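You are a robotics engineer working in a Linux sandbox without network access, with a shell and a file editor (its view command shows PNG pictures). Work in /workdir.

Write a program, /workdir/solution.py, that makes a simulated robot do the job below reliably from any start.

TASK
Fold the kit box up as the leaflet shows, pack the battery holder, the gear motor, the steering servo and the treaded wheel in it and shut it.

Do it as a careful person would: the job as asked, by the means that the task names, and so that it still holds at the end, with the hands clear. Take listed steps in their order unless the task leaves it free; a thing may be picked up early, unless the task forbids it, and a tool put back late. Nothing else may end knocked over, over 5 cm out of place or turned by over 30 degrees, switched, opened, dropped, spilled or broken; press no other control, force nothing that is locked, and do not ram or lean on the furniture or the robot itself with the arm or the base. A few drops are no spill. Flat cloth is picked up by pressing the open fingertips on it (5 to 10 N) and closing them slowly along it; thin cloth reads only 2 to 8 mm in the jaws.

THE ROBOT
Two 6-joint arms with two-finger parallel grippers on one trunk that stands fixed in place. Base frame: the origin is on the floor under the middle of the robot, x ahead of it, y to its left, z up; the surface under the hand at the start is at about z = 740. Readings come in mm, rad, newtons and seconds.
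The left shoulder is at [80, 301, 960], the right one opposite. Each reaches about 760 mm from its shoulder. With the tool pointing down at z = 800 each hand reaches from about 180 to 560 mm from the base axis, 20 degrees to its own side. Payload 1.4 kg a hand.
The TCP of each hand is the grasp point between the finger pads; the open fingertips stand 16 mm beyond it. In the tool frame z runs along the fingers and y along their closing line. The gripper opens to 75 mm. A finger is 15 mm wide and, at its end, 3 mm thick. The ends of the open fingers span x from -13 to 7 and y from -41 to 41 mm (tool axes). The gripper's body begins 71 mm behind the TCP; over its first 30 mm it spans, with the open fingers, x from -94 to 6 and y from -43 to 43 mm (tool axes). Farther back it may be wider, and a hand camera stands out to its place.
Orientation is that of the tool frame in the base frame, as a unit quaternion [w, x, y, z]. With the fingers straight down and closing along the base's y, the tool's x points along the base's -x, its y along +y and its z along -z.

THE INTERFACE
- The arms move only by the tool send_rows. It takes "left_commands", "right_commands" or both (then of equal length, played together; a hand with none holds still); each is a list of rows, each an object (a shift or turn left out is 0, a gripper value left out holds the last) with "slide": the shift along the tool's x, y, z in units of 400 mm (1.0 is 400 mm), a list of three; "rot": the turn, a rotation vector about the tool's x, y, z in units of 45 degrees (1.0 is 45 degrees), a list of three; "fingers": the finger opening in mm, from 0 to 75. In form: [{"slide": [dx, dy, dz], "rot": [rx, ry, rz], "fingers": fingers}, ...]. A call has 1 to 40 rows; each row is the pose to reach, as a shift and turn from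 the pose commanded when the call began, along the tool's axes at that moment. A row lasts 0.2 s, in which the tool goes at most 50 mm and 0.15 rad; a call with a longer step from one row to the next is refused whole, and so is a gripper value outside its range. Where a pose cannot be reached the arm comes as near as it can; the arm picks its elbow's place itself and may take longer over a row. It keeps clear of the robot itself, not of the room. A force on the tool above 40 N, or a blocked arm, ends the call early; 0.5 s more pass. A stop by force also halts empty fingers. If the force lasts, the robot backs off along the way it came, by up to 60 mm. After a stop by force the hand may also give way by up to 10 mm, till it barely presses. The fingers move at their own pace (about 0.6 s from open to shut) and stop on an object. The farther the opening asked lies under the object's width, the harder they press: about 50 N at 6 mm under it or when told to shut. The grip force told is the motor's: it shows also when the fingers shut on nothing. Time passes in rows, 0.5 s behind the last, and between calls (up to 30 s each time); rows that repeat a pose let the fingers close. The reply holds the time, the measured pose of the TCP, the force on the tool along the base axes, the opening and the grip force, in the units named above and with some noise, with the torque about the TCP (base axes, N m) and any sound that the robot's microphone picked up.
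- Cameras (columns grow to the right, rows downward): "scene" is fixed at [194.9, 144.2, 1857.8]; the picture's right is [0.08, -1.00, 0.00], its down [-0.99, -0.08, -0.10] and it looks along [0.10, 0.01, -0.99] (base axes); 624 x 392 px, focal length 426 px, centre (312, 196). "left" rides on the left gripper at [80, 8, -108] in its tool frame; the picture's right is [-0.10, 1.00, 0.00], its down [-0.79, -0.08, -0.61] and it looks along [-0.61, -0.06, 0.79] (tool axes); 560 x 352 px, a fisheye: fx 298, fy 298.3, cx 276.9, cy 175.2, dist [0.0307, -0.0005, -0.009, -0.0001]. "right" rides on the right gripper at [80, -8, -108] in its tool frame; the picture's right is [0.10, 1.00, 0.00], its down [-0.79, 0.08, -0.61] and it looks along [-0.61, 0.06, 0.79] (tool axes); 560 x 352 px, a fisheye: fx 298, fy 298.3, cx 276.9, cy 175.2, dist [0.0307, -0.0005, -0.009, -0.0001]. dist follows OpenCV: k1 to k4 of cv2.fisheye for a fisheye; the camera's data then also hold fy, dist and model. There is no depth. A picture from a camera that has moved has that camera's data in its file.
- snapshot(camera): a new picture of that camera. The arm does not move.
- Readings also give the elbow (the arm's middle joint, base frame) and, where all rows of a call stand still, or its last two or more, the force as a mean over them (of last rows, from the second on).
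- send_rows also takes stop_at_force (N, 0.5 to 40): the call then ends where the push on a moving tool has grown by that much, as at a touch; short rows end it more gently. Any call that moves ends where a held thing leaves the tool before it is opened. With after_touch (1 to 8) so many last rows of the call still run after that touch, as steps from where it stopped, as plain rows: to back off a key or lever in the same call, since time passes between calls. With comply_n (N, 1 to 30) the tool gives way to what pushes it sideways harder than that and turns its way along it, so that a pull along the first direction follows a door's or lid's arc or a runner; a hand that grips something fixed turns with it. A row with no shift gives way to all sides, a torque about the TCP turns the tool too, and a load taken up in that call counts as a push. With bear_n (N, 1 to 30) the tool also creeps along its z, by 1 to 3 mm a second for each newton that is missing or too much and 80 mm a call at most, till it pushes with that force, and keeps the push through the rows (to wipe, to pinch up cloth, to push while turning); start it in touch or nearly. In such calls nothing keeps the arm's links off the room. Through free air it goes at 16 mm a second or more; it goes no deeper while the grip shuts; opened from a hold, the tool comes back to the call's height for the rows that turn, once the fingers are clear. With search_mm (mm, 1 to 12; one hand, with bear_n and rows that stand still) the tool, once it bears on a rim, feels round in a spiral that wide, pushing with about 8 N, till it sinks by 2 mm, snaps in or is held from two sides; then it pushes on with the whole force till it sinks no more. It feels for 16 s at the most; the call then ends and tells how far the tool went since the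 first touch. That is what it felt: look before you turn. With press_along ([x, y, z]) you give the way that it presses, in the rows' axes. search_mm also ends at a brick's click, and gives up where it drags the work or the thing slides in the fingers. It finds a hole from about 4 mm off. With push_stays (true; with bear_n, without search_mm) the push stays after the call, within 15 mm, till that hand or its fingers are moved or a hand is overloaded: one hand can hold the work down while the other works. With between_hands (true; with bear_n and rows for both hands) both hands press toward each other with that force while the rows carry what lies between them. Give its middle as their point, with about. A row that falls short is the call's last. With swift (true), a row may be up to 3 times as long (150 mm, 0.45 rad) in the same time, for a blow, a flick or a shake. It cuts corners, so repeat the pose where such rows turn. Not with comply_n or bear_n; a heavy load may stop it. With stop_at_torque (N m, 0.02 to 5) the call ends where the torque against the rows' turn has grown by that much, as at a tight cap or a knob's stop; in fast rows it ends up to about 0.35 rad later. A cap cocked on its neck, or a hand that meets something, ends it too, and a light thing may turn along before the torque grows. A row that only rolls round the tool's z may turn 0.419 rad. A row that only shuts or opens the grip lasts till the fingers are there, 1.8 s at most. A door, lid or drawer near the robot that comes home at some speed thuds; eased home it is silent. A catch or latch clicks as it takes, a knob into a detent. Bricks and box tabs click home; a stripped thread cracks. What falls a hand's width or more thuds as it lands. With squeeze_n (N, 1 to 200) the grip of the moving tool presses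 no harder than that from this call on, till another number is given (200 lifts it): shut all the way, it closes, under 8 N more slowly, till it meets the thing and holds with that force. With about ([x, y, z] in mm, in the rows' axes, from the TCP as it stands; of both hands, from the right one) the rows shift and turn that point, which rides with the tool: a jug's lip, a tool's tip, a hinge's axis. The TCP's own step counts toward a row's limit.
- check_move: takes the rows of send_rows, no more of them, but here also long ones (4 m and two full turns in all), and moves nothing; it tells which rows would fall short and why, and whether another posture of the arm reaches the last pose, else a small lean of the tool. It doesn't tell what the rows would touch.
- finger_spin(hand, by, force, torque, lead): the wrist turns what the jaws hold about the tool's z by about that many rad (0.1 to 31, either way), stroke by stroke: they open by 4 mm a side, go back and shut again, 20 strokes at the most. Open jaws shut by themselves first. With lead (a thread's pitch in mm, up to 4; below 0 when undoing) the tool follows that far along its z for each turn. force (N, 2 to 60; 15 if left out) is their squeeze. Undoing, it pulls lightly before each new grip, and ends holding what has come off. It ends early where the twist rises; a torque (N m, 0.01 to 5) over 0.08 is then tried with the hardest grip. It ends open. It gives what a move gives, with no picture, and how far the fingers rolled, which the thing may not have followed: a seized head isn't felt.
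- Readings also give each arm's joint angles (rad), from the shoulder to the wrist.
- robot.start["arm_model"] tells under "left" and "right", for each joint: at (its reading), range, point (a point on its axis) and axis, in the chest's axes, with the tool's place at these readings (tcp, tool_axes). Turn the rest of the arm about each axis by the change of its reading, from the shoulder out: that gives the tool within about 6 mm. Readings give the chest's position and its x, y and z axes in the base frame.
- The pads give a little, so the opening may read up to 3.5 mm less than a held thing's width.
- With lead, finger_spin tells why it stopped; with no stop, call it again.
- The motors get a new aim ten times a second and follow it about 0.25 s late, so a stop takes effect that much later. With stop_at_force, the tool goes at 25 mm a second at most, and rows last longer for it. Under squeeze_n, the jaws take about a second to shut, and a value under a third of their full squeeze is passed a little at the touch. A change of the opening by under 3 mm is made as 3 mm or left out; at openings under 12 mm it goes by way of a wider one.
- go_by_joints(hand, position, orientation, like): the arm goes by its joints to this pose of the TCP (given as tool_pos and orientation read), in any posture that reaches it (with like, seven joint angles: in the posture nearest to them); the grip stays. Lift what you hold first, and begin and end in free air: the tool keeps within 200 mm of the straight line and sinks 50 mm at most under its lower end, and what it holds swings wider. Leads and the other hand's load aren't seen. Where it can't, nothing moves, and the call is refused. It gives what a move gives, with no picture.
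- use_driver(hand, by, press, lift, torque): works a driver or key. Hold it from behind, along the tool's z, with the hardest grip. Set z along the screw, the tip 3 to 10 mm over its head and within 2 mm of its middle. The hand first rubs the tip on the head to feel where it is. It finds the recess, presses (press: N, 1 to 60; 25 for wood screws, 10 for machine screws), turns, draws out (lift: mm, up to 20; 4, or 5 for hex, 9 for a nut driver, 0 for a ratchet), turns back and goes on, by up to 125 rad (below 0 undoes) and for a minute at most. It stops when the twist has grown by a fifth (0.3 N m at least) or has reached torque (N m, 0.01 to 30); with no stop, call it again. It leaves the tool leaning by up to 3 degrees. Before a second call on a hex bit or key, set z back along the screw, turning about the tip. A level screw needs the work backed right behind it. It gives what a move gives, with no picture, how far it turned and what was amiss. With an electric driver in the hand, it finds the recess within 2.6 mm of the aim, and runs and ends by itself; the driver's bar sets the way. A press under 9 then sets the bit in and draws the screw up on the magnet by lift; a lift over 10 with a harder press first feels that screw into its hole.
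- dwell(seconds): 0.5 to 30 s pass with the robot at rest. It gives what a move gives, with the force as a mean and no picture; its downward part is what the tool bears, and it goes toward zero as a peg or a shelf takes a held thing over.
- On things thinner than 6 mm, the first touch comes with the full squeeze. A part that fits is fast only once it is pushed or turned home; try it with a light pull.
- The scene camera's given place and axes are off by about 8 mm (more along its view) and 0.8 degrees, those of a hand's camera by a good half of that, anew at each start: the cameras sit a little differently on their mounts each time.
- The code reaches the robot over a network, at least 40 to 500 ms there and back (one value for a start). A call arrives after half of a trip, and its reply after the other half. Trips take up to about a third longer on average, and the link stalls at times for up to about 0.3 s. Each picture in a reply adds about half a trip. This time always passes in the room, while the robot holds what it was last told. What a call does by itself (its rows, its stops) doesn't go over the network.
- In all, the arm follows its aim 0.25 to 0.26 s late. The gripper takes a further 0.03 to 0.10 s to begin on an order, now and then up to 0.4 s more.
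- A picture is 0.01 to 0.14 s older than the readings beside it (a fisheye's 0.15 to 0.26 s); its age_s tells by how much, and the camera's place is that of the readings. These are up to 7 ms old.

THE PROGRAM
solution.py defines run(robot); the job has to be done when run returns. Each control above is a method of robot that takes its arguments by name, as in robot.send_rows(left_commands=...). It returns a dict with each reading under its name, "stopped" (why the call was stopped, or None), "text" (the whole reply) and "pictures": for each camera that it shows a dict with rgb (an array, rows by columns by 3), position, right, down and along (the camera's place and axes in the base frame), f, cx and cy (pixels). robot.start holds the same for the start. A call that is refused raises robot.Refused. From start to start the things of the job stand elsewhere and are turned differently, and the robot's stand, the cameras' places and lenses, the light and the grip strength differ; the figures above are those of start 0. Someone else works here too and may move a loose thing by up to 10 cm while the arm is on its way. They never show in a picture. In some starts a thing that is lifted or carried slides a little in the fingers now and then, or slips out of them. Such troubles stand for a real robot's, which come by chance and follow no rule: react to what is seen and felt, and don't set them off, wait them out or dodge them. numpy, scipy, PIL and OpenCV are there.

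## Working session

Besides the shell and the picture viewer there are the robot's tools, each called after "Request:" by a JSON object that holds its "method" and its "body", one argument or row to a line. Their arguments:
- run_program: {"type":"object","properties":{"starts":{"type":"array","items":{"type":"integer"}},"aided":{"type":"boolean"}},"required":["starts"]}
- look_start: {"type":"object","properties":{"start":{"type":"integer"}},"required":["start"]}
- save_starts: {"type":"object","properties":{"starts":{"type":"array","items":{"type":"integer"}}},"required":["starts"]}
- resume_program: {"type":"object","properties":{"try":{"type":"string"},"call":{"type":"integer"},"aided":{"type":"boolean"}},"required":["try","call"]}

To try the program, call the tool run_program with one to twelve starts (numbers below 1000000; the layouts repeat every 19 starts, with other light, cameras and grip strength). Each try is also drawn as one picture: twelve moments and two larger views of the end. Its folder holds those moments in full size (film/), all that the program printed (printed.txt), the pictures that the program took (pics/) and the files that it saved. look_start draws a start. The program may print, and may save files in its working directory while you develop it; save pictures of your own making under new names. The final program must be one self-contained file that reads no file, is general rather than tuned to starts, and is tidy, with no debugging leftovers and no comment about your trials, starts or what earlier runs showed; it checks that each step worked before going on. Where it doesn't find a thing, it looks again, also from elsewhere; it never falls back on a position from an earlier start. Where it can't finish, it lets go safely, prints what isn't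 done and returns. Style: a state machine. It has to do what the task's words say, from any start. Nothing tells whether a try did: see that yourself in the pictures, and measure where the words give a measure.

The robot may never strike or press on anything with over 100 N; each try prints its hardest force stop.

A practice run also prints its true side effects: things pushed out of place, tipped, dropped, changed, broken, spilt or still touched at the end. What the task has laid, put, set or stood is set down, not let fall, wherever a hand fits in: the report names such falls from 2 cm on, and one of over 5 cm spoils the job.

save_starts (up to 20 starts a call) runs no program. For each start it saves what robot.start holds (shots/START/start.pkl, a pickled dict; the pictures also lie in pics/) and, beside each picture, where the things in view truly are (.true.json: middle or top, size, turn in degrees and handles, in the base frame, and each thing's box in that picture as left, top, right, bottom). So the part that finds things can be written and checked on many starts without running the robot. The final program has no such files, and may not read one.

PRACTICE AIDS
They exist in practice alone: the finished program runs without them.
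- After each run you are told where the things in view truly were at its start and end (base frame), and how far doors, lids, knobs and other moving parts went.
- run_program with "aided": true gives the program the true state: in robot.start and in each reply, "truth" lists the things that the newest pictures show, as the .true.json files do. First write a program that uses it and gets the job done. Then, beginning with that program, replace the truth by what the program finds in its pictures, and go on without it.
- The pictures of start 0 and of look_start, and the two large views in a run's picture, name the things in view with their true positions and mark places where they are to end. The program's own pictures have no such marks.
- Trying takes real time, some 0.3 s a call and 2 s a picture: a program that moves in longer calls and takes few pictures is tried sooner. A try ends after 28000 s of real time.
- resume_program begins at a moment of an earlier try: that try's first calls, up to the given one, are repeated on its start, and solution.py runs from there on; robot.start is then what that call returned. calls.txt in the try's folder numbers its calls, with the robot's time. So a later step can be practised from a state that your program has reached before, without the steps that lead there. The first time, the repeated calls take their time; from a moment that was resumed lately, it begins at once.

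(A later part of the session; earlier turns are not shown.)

```bash
cd /workdir; cat src/10_geom.py src/20_model.py src/50_fold.py
```

```text
"""Folds a mailer box from its flat blank, packs four parts in it and shuts it.

The arms work in the box's frame: its origin is the middle of the box's floor on the table, y runs toward
the lid and x away from the robot. Lengths are in mm, forces in N and crease angles in degrees.
"""
import re
from collections import namedtuple
from functools import cached_property
from itertools import product

import cv2
import numpy as np
from scipy.linalg import block_diag
from scipy.optimize import least_squares
from scipy.spatial.transform import Rotation

X, Y, UP = np.eye(3)
DOWN = np.diag([-1., 1., -1.])
NOTHING = np.zeros(3)


class Trouble(Exception):
    """A step did not work out."""


class NoWay(Trouble):
    """A planned move is out of reach or would meet something; none of it has been sent."""


def vec(*values):
    return np.array(values, float)


def sind(angle):
    return np.sin(np.radians(angle))


def cosd(angle):
    return np.cos(np.radians(angle))


def atand(y, x):
    return np.degrees(np.arctan2(y, x))


def norm(v):
    return np.linalg.norm(v, axis=-1)


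def rot(turn):
    """Matrix of a rotation vector that is given in degrees."""
    angle = np.sqrt(np.dot(turn, turn))
    if angle < 1e-10:
        return np.eye(3)
    x, y, z = np.asarray(turn) / angle
    K = np.array([[0, -z, y], [z, 0, -x], [-y, x, 0]])
    return np.eye(3) + sind(angle) * K + (1 - cosd(angle)) * K @ K


def unrot(R):
    return np.degrees(Rotation.from_matrix(R).as_rotvec())


def nearest_rotation(columns):
    u, _, v = np.linalg.svd(np.array(columns, float).T)
    return u @ v


def steps(start, end, size):
    """Evenly spaced values after start, up to and including end."""
    return np.linspace(start, end, int(abs(end - start) / size) + 2)[1:]


# ---------------------------------------------------------------- the box

def _mirrored(half):
    return half + [(-x, y) for x, y in half[::-1]]


# name: (parent, a point of the crease, direction away from it, outline), as the blank lies flat
PANELS = {
    'floor': (None, (0, 0), (0, 0), _mirrored([(86.5, -81.6), (86.5, 81.6)])),
    'front': ('floor', (0, -81.6), (0, -1), _mirrored([(86.5, -129.5), (86.5, -81.6)])),
    'top': ('front', (0, -129.5), (0, -1), _mirrored([(83, -136.6), (83, -129.5)])),
    'inner': ('top', (0, -136.6), (0, -1), _mirrored([(30, -180.5), (32, -183.5), (62, -183.5), (64, -180.5),
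                                                      (81, -180.5), (83, -136.6)])),
    'back': ('floor', (0, 81.6), (0, 1), _mirrored([(86.5, 81.6), (86.5, 129.5)])),
    'lid': ('back', (0, 129.5), (0, 1), _mirrored([(82.5, 129.5), (82.5, 282.5)])),
    'flap': ('lid', (0, 282.5), (0, 1), _mirrored([(75.7, 282.5), (65.7, 321.5)])),
}
for _s, _n in ((1, '+'), (-1, '-')):
    for _name, _parent, _at, _out, _outline in (
            ('side', 'floor', (86.5, 0), (1, 0), [(86.5, -78.2), (134, -78.2), (134, 78.2), (86.5, 78.2)]),
            ('front ear', 'side' + _n, (110, -78.2), (0, -1),
             [(88.5, -78.2), (88.5, -136.5), (121.5, -136.5), (131.8, -117.5), (131.8, -78.2)]),
            ('back ear', 'side' + _n, (110, 78.2), (0, 1),
             [(88.5, 78.2), (131.8, 78.2), (131.8, 115), (121.5, 133.4), (88.5, 133.4)]),
            ('wing', 'lid', (82.5, 215), (1, 0),
             [(82.5, 135), (95, 140.5), (110, 155.7), (121, 181), (121, 260), (82.5, 274.7)])):
        PANELS[_name + _n] = (_parent, (_s * _at[0], _at[1]), (_s * _out[0], _out[1]),
                              [(_s * x, y) for x, y in _outline[::_s]])
NAMES = list(PANELS)
SLOT = [(29.3, -76.1), (29.3, -71.8), (65.3, -71.8), (65.3, -76.1)]


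def panel_frames(angles):
    """Turn and shift of each panel, from the flat blank to the box with these crease angles."""
    frames = {}
    for name, (parent, at, out, _) in PANELS.items():
        if parent is None:
            frames[name] = np.eye(3), np.zeros(3)
            continue
        R, t = frames[parent]
        pivot = np.array([*at, 1.5])
        Q = rot(vec(out[1], -out[0], 0) * angles.get(name, 0))
        frames[name] = R @ Q, t + R @ (pivot - Q @ pivot)
    return frames


def _rim_points(outlines, spacing):
    """Points along outlines, with their outward normals (none at a corner) and the number of their outline."""
    points, normals, owner = [], [], []
    for i, outline in enumerate(outlines):
        for a, b in zip(np.array(outline, float), np.roll(outline, -1, 0)):
            length = norm(b - a)
            n = max(1, round(length / spacing))
            for k in range(n):
                points.append([*(a + (b - a) * k / n), 1.5])
                normals.append(np.array([b[1] - a[1], a[0] - b[0], 0]) / length * (k > 0))
                owner.append(i)
    return np.array(points), np.array(normals), np.array(owner)


RIM, RIM_OUT, RIM_PANEL = _rim_points([PANELS[name][3] for name in NAMES], 4)
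SLOT_RIM, SLOT_OUT, _ = _rim_points([[(s * x, y) for x, y in SLOT[::s]] for s in (1, -1)], 1.5)


def folded(angles, points=RIM, owner=RIM_PANEL):
    frames = panel_frames(angles)
    R = np.array([frames[n][0] for n in NAMES])[owner]
    return np.einsum('nij,nj->ni', R, points) + np.array([frames[n][1] for n in NAMES])[owner]


def sprung_back(angle):
    """Where a crease comes to rest after it has been bent this far."""
    return max(0., .57 * (angle - 12.5))


class Box:
    """What is known of the box: its place, its crease angles and how sure these are."""

    def __init__(self):
        self.origin, self.yaw, self.mirror = vec(0, 0, 740), 0., 1
        self.angles = dict.fromkeys(NAMES[1:], 0.)
        self.doubt = {}

    @property
    def axes(self):
        """A box whose lid lies to the right has a mirrored frame, so the same moves serve with the arms swapped."""
        return rot(UP * self.yaw) * [self.mirror, 1, 1]

    def to_world(self, points):
        return points @ self.axes.T + self.origin

    def from_world(self, points):
        return (points - self.origin) @ self.axes

    def expect(self, angles, doubt=8.):
        self.angles.update(angles)
        self.doubt.update(dict.fromkeys(angles, doubt))


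# ---------------------------------------------------------------- creasing

def facing(yaw):
    """Tool axes with the fingers down; at 0 they close along y and the camera is on the robot's side."""
    return rot(UP * yaw) @ DOWN


class Crease:
    """A panel that hinges on card which lies on the table."""

    def __init__(self, box, name, at, out, length, yaw):
        self.box, self.name, self.length, self.turn = box, name, length, facing(yaw)
        self.hinge, self.out, self.axis = vec(*at, 1.5), out, np.cross(out, UP)

    @property
    def angle(self):
        return self.box.angles[self.name]

    def ray(self, angle):
        return self.out * cosd(angle) + UP * sind(angle)

    def edge(self, angle, radius=None):
        """A point of the panel's outer face."""
        return self.hinge + (radius or self.length) * self.ray(angle) + 1.5 * self.ray(angle - 90)


class Pinch:
    """Bends a panel with one hand: one finger stands on the card and holds it down, the other draws the edge in.

    The hand rolls over its standing finger so that the edge never has to slip on the other finger's pad.
    """

    def __init__(self, arm, crease, most_tilt):
        self.arm, self.crease, self.most_tilt = arm, crease, most_tilt
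        self.start = max(crease.angle, 0)
        height = crease.edge(self.start)[2]
        self.depth = deepest = height - min(2, height / 3)
        for _ in range(4):
            self.first_tilt = np.degrees(np.arcsin((height - self.depth - 3) / OPEN))
            reach = crease.ray(self.first_tilt) * (OPEN - 5)
            self.foot = (self.finger(self.start, self.first_tilt) - reach) * [1, 1, 0] + 3 * UP
            self.depth = min(deepest, max(10, crease.length - norm(self.foot - crease.hinge) * sind(most_tilt - 2)))

    def finger(self, angle, tilt):
        """Place of the drawing fingertip."""
        return self.crease.edge(angle) + self.crease.ray(max(tilt - 90, angle - 180)) * self.depth

    def shape(self, angle):
        """Tilt and opening of the hand when the panel stands at this angle."""
        out = self.crease.out
        span = self.crease.edge(angle) - self.foot
        tilt = atand(span[2], span @ out) - np.degrees(np.arcsin(min(1, self.depth / norm(span))))
        span = self.finger(angle, tilt if norm(span) > self.depth * 1.2 else 0) - self.foot
        return atand(span[2], span @ out), norm(span)

    def pose(self, tilt, opening, lift=0):
        crease = self.crease
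        return self.foot + crease.ray(tilt) * opening / 2 + UP * lift, rot(crease.axis * tilt) @ crease.turn

    def lean(self, tilt, opening, carried=0., draw=0., **how):
        """Queues a move with the hand pressing down; carried is the part of that which the drawing finger bears."""
        crease, press = self.crease, 24 + tilt / 10
        torque = crease.axis * ((press / 2 - carried) * opening * cosd(tilt))
        return self.arm.to(*self.pose(tilt, opening), -press * UP - draw * crease.out, torque, **how)

    def survey(self):
        """A pose from which the camera, swung outward, sees how high the edge stands."""
        crease = self.crease
        tip = crease.hinge + crease.out * (crease.length - 20) + UP * (crease.edge(self.start)[2] + 25)
        return tip, rot(np.cross(crease.turn[:, 0], crease.out) * 30) @ crease.turn

    def bend(self, limit):
        """Bends the panel as far as the hand may tilt, and tells how far that is."""
        arm, tilt, reached = self.arm, self.first_tilt, self.start
        on_table, ahead = 6 * (self.depth < 6), 10 if self.start < 35 else 3
        squeeze = 13 if self.start < 20 else 18
        arm.to(*self.pose(tilt, OPEN, self.depth + 18)).to(*self.pose(tilt, OPEN, 8), step=12).settle().by(-8 * UP, step=4)
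        self.lean(tilt, OPEN, on_table).go()
        arm.anchor()
        self.lean(tilt, OPEN, on_table, 4).wait(1, OPEN - 5 - ahead).go(squeeze)
        for angle in steps(self.start, limit, 5):
            if self.shape(angle)[0] > self.most_tilt + 1:
                break
            reached = angle
            self.roll_to(angle, 5, ahead)
        arm.go(squeeze)
        for angle in steps(reached, min(reached - 10, 100), 15):
            tilt = self.roll_to(angle, 0, -2)
        self.lean(tilt, OPEN, fingers=OPEN, step=5).go()
        arm.to().by(UP * (25 + OPEN / 2 * sind(tilt)), turn=self.crease.turn).go(FULL_SQUEEZE)
        return reached

    def roll_to(self, angle, draw, ahead):
        tilt, opening = self.shape(angle)
        carried = np.interp(angle, [self.start, self.start + 10, 105, 150], [0, -5, -3, 10 if draw else 0])
        self.lean(tilt, opening, carried, draw, fingers=max(12, opening - ahead))
        return tilt


def crease_in_stages(rig, arm, crease, wanted, tries=5, most_tilt=40, limit=155):
    box = rig.box
    arm.point = FINGERTIPS
    guesses = []
    for _ in range(tries + 1):
        arm.travel(*Pinch(arm, crease, most_tilt).survey(), fingers=OPEN)
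        rig.look(arm, *guesses)
        checkpoint(rig, crease.name)
        before = crease.angle
        if before > wanted or _ == tries:
            return
        end = Pinch(arm, crease, most_tilt).bend(limit)
        after = sprung_back(end)
        box.expect({crease.name: after}, 12)
        guesses = [{crease.name: before}, {crease.name: (before + after) / 2}]
        rig.stirred()


def hold_down(rig, arm, at, turn, press, bias=NOTHING):
    """Sets the open fingers on flat card and leaves them pressing on it."""
    arm.point = FINGERTIPS
    arm.travel(vec(*at, 14), turn, fingers=OPEN).settle(4).by(-11 * UP, step=6).to(push=bias - press * UP).go()


def lift_off(arm):
    arm.to().by(70 * UP).go()


def turn_ear(rig, arm, name, first):
    """Takes an ear by its faces and twists it right round, so that it springs back to square."""
    box = rig.box
    side, (x, y), (_, way), _ = PANELS[name]
    far = np.sign(x)
    arm.point = FINGERTIPS

    def hand(angle):
        R, t = panel_frames({side: 85, name: angle})[name]
        along, down = R[:, 1] * way * far, R[:, 0] * -far
        return R @ vec(far * 117, y + way * (41 + far * 4), 1.5) + t, np.c_[along, np.cross(down, along), down]

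    tip, turn = hand(first)
    arm.travel(tip + 45 * UP, turn, fingers=OPEN, above=90)
    rig.look(arm)
    arm.to(hand(0)[0] + 30 * UP).settle(3).by(-30 * UP).to(fingers=30).to(tip, fingers=14).go()
    arm.wait(1, fingers=0).go()
    for angle in [*steps(first, 167, 6), 167, *steps(167, 90, 6)]:
        arm.to(*hand(angle))
    arm.go()
    arm.wait(1, fingers=20).by(40 * UP).go()
    box.expect({name: 88}, 3)
    rig.stirred(3, 1)


def fold_over(rig, arm, crease, opening, lean, press):
    """Sweeps a panel that stands ajar right over and presses it flat, so that it springs back to about square."""
    turn, depth = rot(crease.axis * -lean) @ crease.turn, 13
    arm.point = FINGERTIPS + crease.out @ crease.turn * (opening / 2 if opening else -3)

    def hand(angle):
        tip = crease.edge(angle) - crease.ray(max(angle, 90)) * depth
        push = crease.out * np.interp(angle, [120, 165], [-4, -1]) + UP * np.interp(angle, [90, 165], [0, -10])
        return np.maximum(tip, [-np.inf, -np.inf, 5]), turn, push, opening

    arm.travel(hand(crease.angle)[0] + crease.out * 10, turn, fingers=opening).settle(3)
    arm.follow(hand, [crease.angle, 75, 105, 135, 165], 7, 7).to(push=-press * UP).wait(1).go()
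    arm.to(*hand(140)[:2], -3 * UP).to(*hand(115)[:2]).to(*hand(90)[:2]).to(hand(75)[0] + 6 * UP).by(30 * UP).go()
    rig.box.expect({crease.name: 87})
    rig.stirred(3, 1)


def lift_front(rig, arm):
    """Slips one finger under the edge of the inner wall and lifts it till the front wall stays ajar."""
    crease = Crease(rig.box, 'front', (-20, -81.6), -Y, 79.5, 0)
    arm.point = FINGERTIPS

    def hand(angle):
        tilt = np.interp(angle, [0, 95], [-55, -25])
        push = crease.ray(angle + 90) * np.interp(angle, [5, 20], [0, 3])
        return crease.edge(angle) - crease.ray(tilt) * OPEN / 2, rot(crease.axis * tilt) @ crease.turn, push, OPEN

    tip, turn = hand(5)[:2]
    arm.travel(tip - 25 * Y, turn, fingers=OPEN, above=110).settle(3).follow(hand, [5, 50, 90], 7)
    arm.to(*hand(70)[:2]).to(*hand(45)[:2])
    rig.box.expect({'front': 43, 'inner': 24})


def crease_top(rig, arm):
    """Grips the inner wall and the narrow top together and twists them over, so that the top's lower crease bends."""
    crease = Crease(rig.box, 'front', (-20, -81.6), -Y, 47.9, 0)

    def hand(front, top, press=0):
        tip = crease.hinge + crease.ray(front) * crease.length + crease.ray(front + top) * 4
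        return tip, rot(crease.axis * (front + top - 90)) @ rot(Y * -15) @ crease.turn, -press * crease.ray(front)

    arm.to(*hand(50, 0))
    rig.look(arm)
    arm.to(*hand(50, 0), fingers=30).to(*hand(55, 0), fingers=14).settle()
    arm.wait(1, fingers=0).go()
    arm.to(*hand(65, 0)).go()
    checkpoint(rig, 'deep')
    lift_off(arm.other); hold_down(rig, arm.other, (0, 235), LEANING, 25, -4 * Y)
    for front, top, press in (65, 15, 10), (65, 40, 10), (60, 70, 10), (55, 90, 10), (50, 108, 10), (50, 80, 5), (50, 55, 0):
        arm.to(*hand(front, top, press)).go()
    arm.wait(1, fingers=25).by(crease.ray(105) * 65).go()
    rig.box.expect({'front': 45, 'top': 55, 'inner': 3})


# The outer fingertip's height, the hand's tilt, its opening and its downward push as it rolls the inner wall in.
FRONT_ROLL = np.array([(35, -42, OPEN, 0), (35, -42, 48, 0), (35, -20, 40, 2), (31, -3, 34, 3), (19, 6, 27, 3)])


def roll_front(rig, arm):
    """Raises the front wall on one finger, rolls the inner wall over the ears with the other and pinches it home."""
    crease = Crease(rig.box, 'front', (-25, -81.6), -Y, 56, 0)
    arm.point = FINGERTIPS

    def hand(finger, tilt, opening, push):
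        return finger - crease.ray(tilt) * opening / 2, rot(crease.axis * tilt) @ crease.turn, push, opening

    def raising(angle):
        finger = crease.edge(angle) - crease.ray(max(angle, 48)) * 21
        return hand(finger, -42, OPEN, crease.ray(angle + 90) * (1 + angle / 25))

    def rolling(stage):
        height, tilt, opening, down = (np.interp(stage, range(len(FRONT_ROLL)), column) for column in FRONT_ROLL.T)
        return hand(vec(-25, -85, height), tilt, opening, vec(0, 3, -down))

    tip, turn = raising(crease.angle)[:2]
    arm.travel(tip - 12 * Y, turn, fingers=OPEN, above=110)
    rig.look(arm)
    arm.follow(raising, [crease.angle, 84], 7, 10)
    arm.follow(rolling, range(len(FRONT_ROLL)), .25, 12, 3)
    for _ in range(6):
        opening = arm.opening
        arm.to(*hand(vec(-25, -85, 19), 6, opening, NOTHING)[:2], fingers=opening + 4).wait(1, fingers=0)
        for tilt in steps(6, -1, 2):
            arm.to(*hand(vec(-25, -83, 19), tilt, max(10, opening - 8), NOTHING)[:2])
        arm.wait(1).go()
        if arm.opening < 10.5:
            break
    checkpoint(rig, 'pinched')


def press_front(rig, arm):
    """Presses the top of the front wall down with the flat of the shut fingers, till the tabs click."""
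    turn = rot(X * 58) @ facing(0)
    arm.point = vec(-5, -7, 0)
    arm.travel(vec(-15, -75, 62), turn, fingers=0, above=90).by(-9 * UP, step=5).to(push=-26 * UP).wait(2).go()
    arm.to().by(30 * UP).go()
```

```bash
cd /workdir; cat src/40_arm.py src/30_vision.py; cat dev/log.py b.sh o.sh p.sh; ls dev runs/058*
```

```text
# ---------------------------------------------------------------- moving

JOINTS = [0, 1, 3, 4, 5, 6]
STIFFNESS = vec(80, 80, 80, 10, 10, 10) * 1000      # N mm per rad
FRICTION_LAG = np.radians([.25, .6, .4, .3, .4, .3])
USUAL_POSTURE = vec(.6, .8, 1.6, .75, 1.57, 0)
FINGERTIPS = vec(1, 0, 16)
OPEN, FULL_SQUEEZE = 75, 200
# Balls round the hand (x, y, z, radius in the tool frame); the first four ride on the fingers.
HAND_BALLS = np.array([[1, 2, 10, 6], [1, -2, 10, 6], [-10, 6, -42, 19], [-10, -6, -42, 19],
                       [-70, 30, -80, 22], [-70, -30, -80, 22], [-10, 28, -90, 22], [-10, -28, -90, 22],
                       [95, 0, -112, 22], [37, 0, -111, 12], [-46, 0, -132, 35.]])
BALL_SPREAD = np.outer([.5, -.5, .5, -.5] + [0] * 7, Y)
RADII = np.r_[HAND_BALLS[:, 3], 48, 59, 35, 35]     # with the wrist and the forearm
PLATE_FRONT, PLATE_HEIGHT = 170, 810                # the plate that both arms stand on

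Row = namedtuple('Row', 'aim lag command load fingers')


class Chain:
    """Kinematics of one arm."""

    def __init__(self, model, chest):
        self.home, self.limits = np.array(model['at'])[JOINTS], np.array(model['range'])[JOINTS]
        self.points, axes = np.array(model['point'])[JOINTS] + chest, np.array(model['axis'])[JOINTS]
        self.axes = axes / norm(axes)[:, None]
        self.tcp, self.tool = np.array(model['tcp']) + chest, nearest_rotation(model['tool_axes'])

    def forward(self, q):
        """Place and axes of the tool, then a point and the axis of each joint."""
        R, t, points, axes = np.eye(3), np.zeros(3), [], []
        for point, axis, angle in zip(self.points, self.axes, np.degrees(q - self.home)):
            points.append(R @ point + t)
            axes.append(R @ axis)
            Q = rot(axis * angle)
            t, R = t + R @ (point - Q @ point), R @ Q
        return R @ self.tcp + t, R @ self.tool, np.array(points), np.array(axes)

    def jacobian(self, q, point=None):
        p, _, points, axes = self.forward(q)
        return np.vstack([np.cross(axes, (p if point is None else point) - points).T, axes.T])

    def margin(self, q):
        return min((q - self.limits[:, 0]).min(), (self.limits[:, 1] - q).min())

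    def inverse(self, p, R, q):
        scale = np.repeat([1 / 200, 1], 3)
        for _ in range(40):
            p1, R1, points, axes = self.forward(q)
            miss = np.r_[p - p1, np.radians(unrot(R @ R1.T))] * scale
            if miss @ miss < 1e-8:
                return q
            J = np.vstack([np.cross(axes, p1 - points).T, axes.T]) * scale[:, None]
            dq = np.linalg.solve(J.T @ J + 1e-4 * np.eye(6), J.T @ miss)
            q = q + dq * min(1, .4 / np.abs(dq).max())
        raise NoWay('a pose is out of reach')


class Arm:
    """Plans rows for one soft arm. They lead the aim by the joints' friction and by the load that is wanted."""
    carrying = False

    def __init__(self, rig, name, start):
        self.rig, self.box, self.name = rig, rig.box, name
        self.chain = Chain(start['arm_model'][name], np.array(start['chest position']))
        self.assume(np.zeros(9))
        self.read(start)
        self.commanded = self.reading
        self.sent = Row(self.q, np.zeros(6), self.q, np.zeros(6), OPEN)
        self.rows = []
        self.sag, self.friction = np.zeros(6), FRICTION_LAG
        self.point, self.squeeze = FINGERTIPS, FULL_SQUEEZE
        view, (p, R) = View(start['pictures'][name]), self.reading
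        self.mount = R.T @ (view.p - p), R.T @ view.R
        self.mount_fits = []

    def assume(self, errors):
        """Sets the hidden errors: an offset for each joint (degrees) and the tool's shift in the usual posture."""
        self.errors, self.joint_error, self.twist = errors, np.radians(errors[:6]), np.eye(3)
        self.shift = errors[6:] - self.chain.jacobian(USUAL_POSTURE)[:3] @ self.joint_error

    def read(self, reply):
        w, x, y, z = reply[self.name + '_orientation']
        self.reading = np.array(reply[self.name + '_tool_pos']), Rotation.from_quat([x, y, z, w]).as_matrix()
        self.q = self.chain.inverse(*self.reading, np.array(reply[self.name + '_joint angles'])[JOINTS])
        self.opening = reply[self.name + '_opening']

    @property
    def other(self):
        return next(arm for arm in self.rig.arms if arm is not self)

    @property
    def last(self):
        return self.rows[-1] if self.rows else self.sent

    def world_pose(self, q):
        """Where the tool truly is at these joint readings."""
        p, R = self.chain.forward(q + self.joint_error)[:2]
        return p + self.shift, self.twist @ R

    def pose(self, q=None):
        """The working point and the tool's axes in the box frame, as measured or at the given joint readings."""
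        p, R = self.world_pose(self.q if q is None else q)
        turn = self.box.axes.T @ R * [1, self.box.mirror, 1]
        return self.box.from_world(p) + turn @ self.point, turn

    @property
    def tip(self):
        return self.pose()[0]

    @property
    def aim(self):
        return self.pose(self.last.aim)[0]

    def solve(self, tip, turn, near=None):
        """Joint readings that bring the working point to a pose in the box frame."""
        p = self.box.to_world(tip - turn @ self.point) - self.shift
        R = self.twist.T @ self.box.axes @ turn * [1, self.box.mirror, 1]
        if near is None:
            bearing = np.arctan2(*(p - self.chain.points[0])[1::-1])
            roll = (bearing - np.arctan2(-R[1, 0], -R[0, 0]) + np.pi) % (2 * np.pi) - np.pi
            near = np.r_[bearing * self.chain.axes[0, 2], USUAL_POSTURE[1:5], roll * self.chain.axes[0, 2]]
        q = self.chain.inverse(p, R, near + self.joint_error) - self.joint_error
        if self.chain.margin(q) < .02:
            raise NoWay('a pose is beyond the joints of the %s arm' % self.name)
        return q

    def balls(self, q, fingers=0):
        p, R, joints, _ = self.chain.forward(q)
        forearm = [joints[3] + (joints[2] - joints[3]) * share for share in (0, .25, .5)]
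        return np.vstack([p + (HAND_BALLS[:, :3] + BALL_SPREAD * fingers) @ R.T, joints[4], *forearm])

    def clearance(self, row):
        """Room between this arm and the rest of the robot, the less of what is aimed at and what is commanded."""
        gaps, other = [], self.other.last
        for q, other_q in (row.aim, other.aim), (row.command, other.command):
            mine, theirs = self.balls(q, row.fingers), self.other.balls(other_q, other.fingers)
            plate = np.maximum([mine[:, 0] - PLATE_FRONT, abs(mine[:, 2] - PLATE_HEIGHT) - 20], 0)
            gaps += [(norm(mine[:, None] - theirs) - RADII[:, None] - RADII).min(), (norm(plate.T) - RADII).min()]
        return min(gaps)

    def add(self, aim, load, fingers):
        """Queues the command that should bring the joints to these readings under this load."""
        last = self.last
        p, R = self.chain.forward(aim)[:2]
        lag = np.clip(last.lag + (aim - last.aim) * 4 / FRICTION_LAG, -1, 1)
        give = load @ self.chain.jacobian(aim, p + R @ (self.point * [1, self.box.mirror, 1])) / STIFFNESS
        command = np.clip(aim + lag * self.friction + self.sag + give, *(self.chain.limits + [.01, -.01]).T)
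        row = Row(aim, lag, command, load, fingers)
        room = self.clearance(row)
        if room < 0 and room < self.clearance(last):
            raise NoWay('the %s arm would meet the robot' % self.name)
        self.rows += self.bridge(last.command, row)

    def bridge(self, command, row):
        """As many rows as it takes to get from a command to a row."""
        (p0, R0), (p1, R1) = self.chain.forward(command)[:2], self.chain.forward(row.command)[:2]
        count = int(max(norm(p1 - p0) / 45, norm(unrot(R1 @ R0.T)) / 7.7)) + 1
        return [row._replace(command=command + (row.command - command) * (i + 1) / count) for i in range(count)]

    def to(self, tip=None, turn=None, push=NOTHING, torque=NOTHING, fingers=None, step=30):
        """Queues a straight move, during which the load on the working point changes to the one given."""
        first = self.last
        tip0, turn0 = self.pose(first.aim)
        shift = NOTHING if tip is None else tip - tip0
        swing = NOTHING if turn is None else unrot(turn @ turn0.T)
        load = np.r_[self.box.axes @ push, self.box.axes @ torque * self.box.mirror] - first.load
        spread = 0 if fingers is None else fingers - first.fingers
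        count = max(norm(shift) / step, norm(shift) / 42 + norm(swing) / 6.3 + norm(load / [4, 4, 8, 1e3, 1e3, 1e3]))
        count = max(1, int(np.ceil(count - 1e-3)))
        for share in np.arange(1, count + 1) / count:
            aim = self.solve(tip0 + shift * share, rot(swing * share) @ turn0, self.last.aim)
            self.add(aim, first.load + load * share, first.fingers + spread * share)
        return self

    def by(self, shift, **how):
        return self.to(self.aim + shift, **how)

    def wait(self, rows, fingers=None):
        self.rows += [self.last if fingers is None else self.last._replace(fingers=fingers)] * rows
        return self

    def encode(self, rows):
        (p0, R0), poses = self.commanded, [self.chain.forward(row.command)[:2] for row in rows]
        return [dict(slide=(R0.T @ (p - p0) / 400).tolist(), rot=(unrot(R0.T @ R) / 45).tolist(),
                     fingers=float(np.clip(row.fingers, 0, OPEN))) for row, (p, R) in zip(rows, poses)]

    def go(self, squeeze=None):
        self.squeeze = squeeze or self.squeeze
        self.rig.play()
        return self

    def sweep(self, goal, fingers):
        """Queues a move by the joints, which has to stay clear of the table and the box."""
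        start = self.last.aim
        card = self.box.to_world(folded(self.box.angles))
        for share in steps(0, 1, min(1, 32 / (norm(self.balls(goal) - self.balls(start)).max() + 1))):
            q = start + (goal - start) * share
            balls = self.balls(q + self.joint_error, fingers) + self.shift
            if min(np.r_[norm(balls[:, None] - card).min(1) - RADII, balls[:, 2] - RADII - self.box.origin[2] - 22]) < 12:
                raise NoWay('the %s hand would brush the box' % self.name)
            self.add(q, np.zeros(6), fingers)

    def travel(self, tip, turn, fingers=None, above=70):
        """Queues the way to a pose: up, across and down, as low as is free."""
        fingers = self.last.fingers if fingers is None else fingers
        start, kept = self.aim, list(self.rows)
        for height in range(above, 280, 35):
            try:
                if start[2] < height:
                    self.to(vec(*start[:2], height))
                self.sweep(self.solve(vec(*tip[:2], max(height, tip[2])), turn), fingers)
                return self.to(tip)
            except NoWay as why:
                self.rows, failure = list(kept), why
        raise failure

    def anchor(self):
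        """Takes the fingers to be at their aim: under load the joint readings drift though the fingertips stay."""
        (p, R), (p1, R1) = self.world_pose(self.q), self.world_pose(self.sent.aim)
        self.shift, self.twist = self.shift + p1 - p, R1 @ R.T @ self.twist
        self.sent = self.sent._replace(aim=self.q)

    def follow(self, way, marks, size, within=5., tries=3):
        """Follows way(value) = (place, axes, push, opening); at each mark it mends the push till the hand is there."""
        extra = NOTHING
        for first, mark in zip(marks, marks[1:]):
            for values in [steps(first, mark, size)] + [[mark]] * (tries - 1):
                for tip, turn, push, fingers in map(way, values):
                    self.to(tip, turn, push + extra, fingers=fingers)
                self.go()
                p, R = self.chain.forward(self.q)[:2]
                J = self.box.axes.T @ self.chain.jacobian(self.q, p + R @ self.point)[:3]
                extra = extra + 1.3 * np.linalg.solve(J / STIFFNESS @ J.T + 2 * np.eye(3), self.aim - self.tip)
                extra = np.clip(extra, -8, 8)
                if norm(self.aim - self.tip) < within:
                    break
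            if norm(self.aim - self.tip) > within + 10:
                raise Trouble('the %s hand is held up' % self.name)
        return self

    def arrive(self):
        """Plays the queue, which ends in free air, and learns from the miss how the joints sag and stick."""
        if self.rows:
            self.wait(1).go()
            miss = np.clip(self.sent.aim - self.q, -.01, .01) * (abs(self.sent.lag) > .9)
            self.sag, self.friction = self.sag + miss * .25, np.maximum(self.friction + miss * self.sent.lag * .25, 0)
        return self

    def settle(self, within=1.8):
        """Arrives, and goes again while the hand is off to one side."""
        for _ in range(3):
            goal = self.arrive().sent
            if norm((self.tip - self.aim)[:2]) < within:
                break
            self.sent = goal._replace(aim=self.q)
            self.add(goal.aim, goal.load, goal.fingers)
        return self


class Rig:
    """The robot with its cameras. A Kalman filter tracks the box's place and the hidden errors of both arms."""
    heard = ''

    def __init__(self, robot):
        self.robot, self.box = robot, Box()
        self.arms = [Arm(self, name, robot.start) for name in ('left', 'right')]
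        self.spread = np.diag(np.r_[15, 15, 1.5, 2, [.7, 1, 1.5, 3, 1.5, 1.5, 6, 6, 4] * 2] ** 2.)

    def play(self):
        """Sends the queued rows of both arms together."""
        while any(arm.rows for arm in self.arms):
            count = min(40, max(len(arm.rows) for arm in self.arms))
            batch = {arm: (arm.rows + [arm.last] * count)[:count] for arm in self.arms if arm.rows}
            reply = self.robot.send_rows(squeeze_n=min(arm.squeeze for arm in batch),
                                         **{arm.name + '_commands': arm.encode(rows) for arm, rows in batch.items()})
            self.heard += reply['text']
            fell_short = 'out of reach' in reply['text'] or 'would meet' in reply['text']
            for arm, rows in batch.items():
                arm.read(reply)
                arm.rows, arm.sent = arm.rows[count:], rows[-1]
                arm.commanded = arm.reading if reply['stopped'] or fell_short else arm.chain.forward(arm.sent.command)[:2]
                if 'left the tool' in (reply['stopped'] or '') and not arm.carrying:
                    # Card that gives way in the fingers reads like a thing that was lost.
                    row = min(count, max(1, int(re.search(r'row (\d+)', reply['text'] + ' row 40')[1])))
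                    arm.rows = arm.bridge(arm.q, rows[row - 1]) + rows[row:] + arm.rows
                elif reply['stopped'] or fell_short:
                    arm.rows, arm.sent = [], Row(arm.q, np.zeros(6), arm.q, np.zeros(6), arm.sent.fingers)
                    fell_short = True
            if fell_short:
                raise Trouble('a move was cut short')
< truncated lines 292-378 >
...] = 0

    def project(self, points):
        ray = (points - self.p) @ self.R
        if self.k is None:
            return ray[..., :2] / np.maximum(ray[..., 2:], 1) * self.f + self.c
        r = norm(ray[..., :2]) + 1e-9
        t = np.minimum(np.arctan2(r, ray[..., 2]), 1.5)
        d = t * np.polyval([*self.k[::-1], 1], t * t)
        return ray[..., :2] * (d / r)[..., None] * self.f + self.c

    def hide(self, corners, margin=4):
        """Marks the pixels that a convex body covers."""
        corners = np.array(corners, float)
        dense = np.vstack([(corners[:, None] * a + corners * (1 - a)).reshape(-1, 3) for a in (.25, .5)])
        dense = dense[(dense - self.p) @ self.R[:, 2] > 5]
        if len(dense) > 2:
            hull = cv2.convexHull(self.project(dense).round().astype('i4'))
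            cv2.fillConvexPoly(self.hidden, hull, 1)
            cv2.polylines(self.hidden, [hull], True, 1, 2 * margin)

    @cached_property
    def solid(self):
        """0 in narrow dark gaps such as the floor's slots, 1 elsewhere."""
        red = cv2.GaussianBlur(self.rgb[..., 0].astype('f4'), (0, 0), .6) + 5
        return np.clip((red / cv2.morphologyEx(red, cv2.MORPH_CLOSE, np.ones((23, 23))) - .5) / .4, 0, 1)

    @cached_property
    def card(self):
        """How much each pixel looks like brown card rather than the grey table, 0 to 1."""
        rgb = cv2.GaussianBlur(self.rgb.astype('f4'), (0, 0), .7)
        warmth = (rgb[..., 0] - rgb[..., 2]) / (rgb.sum(2) + 20)
        seen = warmth[self.hidden == 0]
        low, high = -.02, .18
        for _ in range(4):
            mid = (low + high) / 2
            low, high = np.median(np.r_[seen[seen < mid], low]), np.median(np.r_[seen[seen >= mid], high])
            if high - low < .09:
                low, high = (high - .16, high) if mid > .08 else (low, low + .16)
        warm = np.clip((warmth - low) / (high - low), 0, 1)
        lit = np.percentile(np.r_[rgb[..., 0][(warm > .5) & (self.hidden == 0)], 100], 70)
        return (warm * np.clip(rgb[..., 0] / lit * 6 - .8, 0, 1)).astype('f4')

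    def normals(self, place, points, outward):
        """Outward normals, in the picture, of edges through these points."""
        mid = self.project(place(points))
        along = self.project(place(points + np.cross(UP, outward))) - mid
        normal = along[:, ::-1] * [1, -1] / (norm(along)[:, None] + 1e-9)
        return normal * np.sign(((self.project(place(points + outward)) - mid) * normal).sum(1))[:, None]

    def outline(self, angles, with_slots):
        """The edges of the box model that show well: its rim against the background, and the slots."""
        normal = self.normals(lambda points: folded(angles, points), RIM, RIM_OUT)
        faces = [folded(angles, RIM + UP * z) for z in (-1.5, 1.5)]
        lower, upper = pixels = [self.project(face) for face in faces]
        on_top = ((upper - lower) * normal).sum(1, keepdims=True) > 0
        uv = np.where(on_top, upper, lower)
        mask, cover = np.zeros_like(self.hidden), self.hidden.copy()
        for i in range(len(NAMES)):
            for face in pixels:
                for image in (mask, cover) if faces[1][RIM_PANEL == i, 2].max() > 10 else (mask,):
                    cv2.fillPoly(image, [(face[RIM_PANEL == i] * 8).round().astype('i4')], 1, shift=3)
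        beyond = uv[:, None] + normal[:, None] * np.array([2, 4, 7])[:, None]
        ok = RIM_OUT.any(1) & ~sample(mask, beyond).any(1) & ~sample(self.hidden, uv).any(1)
        slots = SLOT_RIM + 1.5 * UP
        shown = SLOT_OUT.any(1) & ~sample(cover, self.project(slots)).any(1) & (norm(slots - self.p) < 260) & with_slots
        flat = np.vstack([(RIM + np.where(on_top, 1.5, -1.5) * UP)[ok], slots[shown]])
        normal = np.vstack([normal[ok], self.normals(np.array, slots, SLOT_OUT)[shown]])
        owner = np.r_[RIM_PANEL[ok], np.zeros(shown.sum(), int)]
        return flat, owner, normal, np.arange(len(flat)) >= ok.sum(), mask


EDGE_BIAS = .3      # pixels by which blur makes the card look smaller
Fit = namedtuple('Fit', 'p R move spread angles doubt agreeing share mismatch')


def fit_box(view, angles, doubt, pivot, prior, reach, first_move):
    """Moves the camera (in the box frame) and the doubted creases till the model's outline lies on the card's.

    A move is a shift and a turn about the pivot; prior is its covariance; reach is how many pixels to search.
    """
    angles, free = dict(angles), list(doubt)
    p0, R0, a0 = view.p, view.R, np.array([angles[n] for n in free])
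    stiffness = np.linalg.inv(block_diag(prior, *[d * d for d in doubt.values()]))
    x = np.r_[first_move, np.zeros(len(free))]

    def place(x):
        Q = rot(x[3:6])
        view.p, view.R = pivot + Q @ (p0 - pivot) + x[:3], Q @ R0
        angles.update(zip(free, a0 + x[6:]))

    def misfit(x):
        place(x)
        return ((view.project(folded(angles, flat, owner)) - target) * normal).sum(1)

    for width in [w for w in (40, 32, 24, 16, 10, 8, 6, 4, 3) if w <= reach]:
        flat, owner, normal, is_slot, mask = view.outline(angles, width <= 10)
        if len(flat) < 15:
            return Fit(p0, R0, x[:6], prior, angles, doubt, 0, 0., np.inf)
        uv = view.project(folded(angles, flat, owner))
        offsets = np.arange(-width, width + .1, .5)
        line = uv[:, None] + normal[:, None] * offsets[:, None]
        gap = normal[:, None] * (1 + width / 12)
        drop = np.where(is_slot[:, None], *[sample(image, line - gap) - sample(image, line + gap)
                                            for image in (view.solid, view.card)]) * (1 - sample(view.hidden, line))
        best = (drop - np.abs(offsets) * .2 / width).argmax(1)
        near = np.maximum(drop - .15, 1e-6) * (np.abs(offsets - offsets[best, None]) <= 2)
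        target = uv + normal * ((near * offsets).sum(1) / near.sum(1) + EDGE_BIAS)[:, None]
        found = drop.max(1) > .3
        e = misfit(x)
        J = np.array([(misfit(x + d * .05) - e) / .05 for d in np.eye(len(x))]).T
        dx = np.zeros(len(x))
        for scale in (1, .5, .3, .2, .2):
            w = found / (1 + ((e + J @ dx) / (width * scale)) ** 2) / max(1.5, width * scale) ** 2
            spread = np.linalg.inv(J.T * w @ J + stiffness)
            dx = -spread @ (J.T * w @ e + stiffness @ x)
        x = x + dx
    good = found & (np.abs(misfit(x)) < 1.5)
    mismatch = np.count_nonzero(((view.card > .5) != mask) & (view.hidden == 0))
    doubt = dict(zip(free, np.maximum(np.sqrt(np.diag(spread))[6:], 2)))
    return Fit(view.p, view.R, x[:6], spread[:6, :6], angles, doubt, int(good.sum()), good.mean(), mismatch)


def find_fingertip(grey, guess):
    """Pixel of the apex of the dark finger that points up near the guess."""
    k = 4
    corner = np.maximum(guess.round().astype(int) - 40, 0)
    patch = cv2.resize(grey[corner[1]:corner[1] + 100, corner[0]:corner[0] + 80], None, fx=k, fy=k,
                       interpolation=cv2.INTER_CUBIC)
    level = (np.median(patch[:25 * k]) + np.percentile(patch[-10 * k:], 15)) / 2
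    for _ in range(2):
        labels = cv2.connectedComponents((patch < level).astype('u1'))[1]
        rows, cols = np.nonzero(labels == np.bincount(labels[-1], minlength=2)[1:].argmax() + 1)
        if not len(rows) or not 5 * k <= rows.min() < 90 * k:
            return None
        top = rows.min()
        mid = cols[rows < top + 2 * k].mean()
        level = (np.median(patch[top - 5 * k:top - 2 * k, int(mid)]) + patch[top + 5 * k, int(mid)]) / 2
    return corner + np.array([mid + .5, top]) / k - .5


def fit_mount(view, opening):
    """Shift (mm) and turn (degrees) of a hand camera, given in the tool frame, that put the fingertips right."""
    tips = np.array([[6.5, s * (opening / 2 + 1.3), 15] for s in (-1, 1)])
    grey = cv2.GaussianBlur(view.rgb.astype('f4').mean(2), (0, 0), .6)
    seen = [find_fingertip(grey, uv) for uv in view.project(tips)]
    if any(uv is None for uv in seen):
        return None
    p0, R0 = view.p, view.R

    def misfit(x):
        view.p, view.R = p0 + x[:3], rot(x[3:]) @ R0
        return np.r_[(view.project(tips) - seen).ravel() / .4, x[:3] / 4, x[3:] / .4]

    result = least_squares(misfit, np.zeros(6))
    view.p, view.R = p0, R0
    return result.x if result.cost < 11 else None


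def hand_bodies(opening):
    """Corners of the fingers and the gripper's body in the tool frame."""
    finger = [(7, 0, 16), (7, 3, 16), (-4, 0, 16), (-4, 3, 16), (-41, 0, -16), (-41, 11, -16), (-60, 0, -30),
              (7, 0, -58), (7, 24, -58), (-60, 26, -58), (-60, 0, -58)]
    body = [(x, y, z) for x, z in ((-96, -38), (6, -66), (6, -100), (-96, -100)) for y in (-60, 60)]
    return [np.array([(x, s * (y + opening / 2), z) for x, y, z in finger]) for s in (-1, 1)] + [np.array(body)]



# ======== DEV ONLY
import pickle, sys, traceback, base64, zlib, io
np.set_printoptions(suppress=True, precision=1, linewidth=170)
OUT = open('out.txt', 'w'); TRUE = {}; SHOWN = {}; DEV = dict(n=0, look=0)
def say(*a): print(*a, file=OUT, flush=True)
def ints(v): return ','.join('%.0f' % x for x in np.ravel(v)).replace('-0,', '0,')
TN = {'left side': 'side-', 'right side': 'side+', 'left front ear': 'front ear-', 'right front ear': 'front ear+', 'left back ear': 'back ear-', 'right back ear': 'back ear+', 'front wall': 'front', 'wall top': 'top', 'inner wall': 'inner', 'back wall': 'back', 'lid': 'lid', 'lid flap': 'flap', 'left lid wing': 'wing-', 'right lid wing': 'wing+'}
def short(n): return n.replace('front ear', 'fe').replace('back ear', 'be').replace('side', 's').replace('wing', 'w')
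def note_truth(r):
    T = r.get('truth', [])
    for t in T:
        if t['name'] == 'kit box': TRUE['box'] = np.array([*t['centre'], t['yaw'], t['tilt']])
    for t in T:
        if 'now' in t:
            n = TN[t['name'][8:]]
            if abs(TRUE.get('box', [0] * 4)[3]) > 90: n = n.translate(str.maketrans('+-', '-+'))
            TRUE[n] = np.array([t['now']])
        elif not t['name'].startswith('kit'): TRUE[t['name'].split()[1]] = np.array([*t['centre'], t['yaw'], t['tilt']])
def changes():
    o = []
    for k, v in TRUE.items():
        if np.abs(v - SHOWN.get(k, 0)).max() > 1.6: SHOWN[k] = v; o.append(short(k) + '=' + ints(v))
    return ' '.join(sorted(o))
def caller():
    f = sys._getframe(2)
    while f.f_code.co_name in ('go', 'play', 'hand_view', 'look', 'dlook', 'dplay', 'settle', 'arrive'): f = f.f_back
    return f.f_code.co_name
class Proxy:
    def __init__(s, r): s.r = r; s.start = r.start; s.Refused = r.Refused; note_truth(r.start)
    def __getattr__(s, n):
        def f(**k):
            r = getattr(s.r, n)(**k); DEV['n'] += 1; note_truth(r); DEV['reply'] = r
            if n != 'snapshot':
                extra = [l for l in r['text'].split('\n') if l and not l.startswith(('left_', 'right_', 'chest', 'time')) and 'allow a turn' not in l]
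                if extra or r.get('stopped'): say('   !', n, str(extra)[:200])
            return r
        return f
_play, _look = Rig.play, Rig.look
def dplay(rig, **k):
    arms = [a for a in rig.arms if a.rows]
    try: return _play(rig, **k)
    finally:
        c = changes()
        for a in arms:
            tip, R = a.pose(); t0, R0 = a.pose(a.sent.aim); p, Q = a.chain.forward(a.q)[:2]
            J = a.chain.jacobian(a.q, p + Q @ a.point)[:3].T / STIFFNESS[:, None]
            F = rig.box.axes.T @ np.linalg.lstsq(J / FRICTION_LAG[:, None], (a.sent.command - a.q - a.sent.lag * a.friction - a.sag) / FRICTION_LAG, rcond=None)[0]
            say('%s%d' % ('*' if c else '#', DEV['n']), a.name[0], caller(), ints(t0), 'e' + ints(tip - t0), 'r' + ints(unrot(R @ R0.T)), 'F' + ints(-rig.box.axes.T @ DEV['reply'][a.name + '_ft_force']), 'o%.0f' % a.opening + ('/%.0f' % DEV['reply'][a.name + '_finger_force']).replace('/0', '').replace('/-0', ''), c); c = ''
def overlay(view, fit, tag):
    im = view.rgb[..., ::-1].copy(); im[view.hidden > 0, 0] = 110; view.p, view.R = fit.p, fit.R
    for u in view.project(folded(fit.angles, RIM + UP * 1.5)): cv2.circle(im, tuple(np.clip(u * 8, -1e4, 1e4).astype(int).tolist()), 4, (0, 255, 0), -1, shift=3)
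    if view.k is not None: im = np.ascontiguousarray(im[::-1, ::-1])
    cv2.imwrite('look%03d%s.png' % (DEV['n'], tag), im)
def dlook(rig, arm, *g, **k):
    arm.arrive(); t0, R0 = arm.pose(); rig.seen = None; big = [n for n, d in rig.box.doubt.items() if d > 4]
    try: return _look(rig, arm, *g, **k)
    finally:
        if rig.seen:
            view, fit = rig.seen; rig.seen = None; overlay(view, fit, arm.name[0]); t, R = arm.pose(); b = rig.box
            say('L%d' % DEV['n'], arm.name[0], caller(), '%d/%.2f/%.0f' % (fit.agreeing, fit.share, fit.mismatch), 'd' + ints(t - t0), 'r' + ints(unrot(R @ R0.T)), 'boxerr' + ints(np.r_[b.origin[:2], b.yaw] - TRUE['box'][[0, 1, 3]]) if 'box' in TRUE else 'box' + ints([*b.origin[:2], b.yaw]),
                *['%s %.0f~%.0f(%s)' % (short(n), fit.angles[n], d, ints(TRUE.get(n, []))) for n, d in fit.doubt.items() if n in big or abs(fit.angles[n] - TRUE.get(n, fit.angles[n])) > 4])
Rig.play, Rig.look = dplay, dlook
class Pk(pickle.Pickler):
    def persistent_id(s, o):
        if isinstance(o, Proxy): return 'robot'
        if isinstance(o, type) and globals().get(o.__name__) is o and o is not Rotation: return o.__name__
class Upk(pickle.Unpickler):
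    def persistent_load(s, i): return DEV['robot'] if i == 'robot' else globals()[i]
def checkpoint(obj, tag):
    f = io.BytesIO(); Pk(f).dump((obj, DEV['n'], dict(SHOWN), dict(TRUE))); open('cp_%03d.txt' % DEV['n'], 'w').write(base64.b64encode(zlib.compress(f.getvalue())).decode()); say('== CP', DEV['n'], tag)
def run(robot):
    DEV['robot'] = robot = Proxy(robot); obj = None
    if RESUME:
        obj, DEV['n'], s, t = Upk(io.BytesIO(zlib.decompress(base64.b64decode(RESUME)))).load(); SHOWN.update(s); TRUE.update({**t, **TRUE})
    else: changes()
    try: main(robot, obj)
    except Exception: say('\n'.join(l for l in traceback.format_exc().split('\n') if '^^' not in l and 'File' not in l)[-500:])
# b.sh [run cp]: dev build
cd /workdir; cat src/*.py dev/log.py dev/e2.py > solution.py
if [ -n "$1" ]; then echo "RESUME = '$(cat runs/$1*/cp_$(printf %03d $2).txt)'" >> solution.py; else echo "RESUME = None" >> solution.py; fi
# o.sh [grep-pattern] [run]
cd /workdir; D=$(ls -d runs/${2}* | tail -1); grep -E "${1:-.}" $D/out.txt
# p.sh cols scale names... (of last run)
cd /workdir; D=$(ls -d runs/$RUN* | tail -1); c=$1; s=$2; shift; shift; dev/mo.py b $c $s 0 $(for n in "$@"; do ls $D/$n*.png; done)
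dev:
base0.py
base1.py
base2.py
base3.py
cam.py
clear.py
dry.py
e1.py
e2.py
e_crack.py
e_front.py
feas.py
fitself.py
hid.pkl
hid2.pkl
kin.py
lib.py
log.py
mo.py
model.py
rect.npy
self.pkl
t1.py
t10.py
t11.py
t12.py
t13.py
t14.py
t15.py
t2.py
t3.py
t4.py
t5.py
t6.py
t7.py
t8.py
t9.py
tail.py
trueposes.pkl
vis.py

runs/058_start3:
a.png
calls.txt
film
film.png
out.txt
pics
printed.txt
solution.py
```

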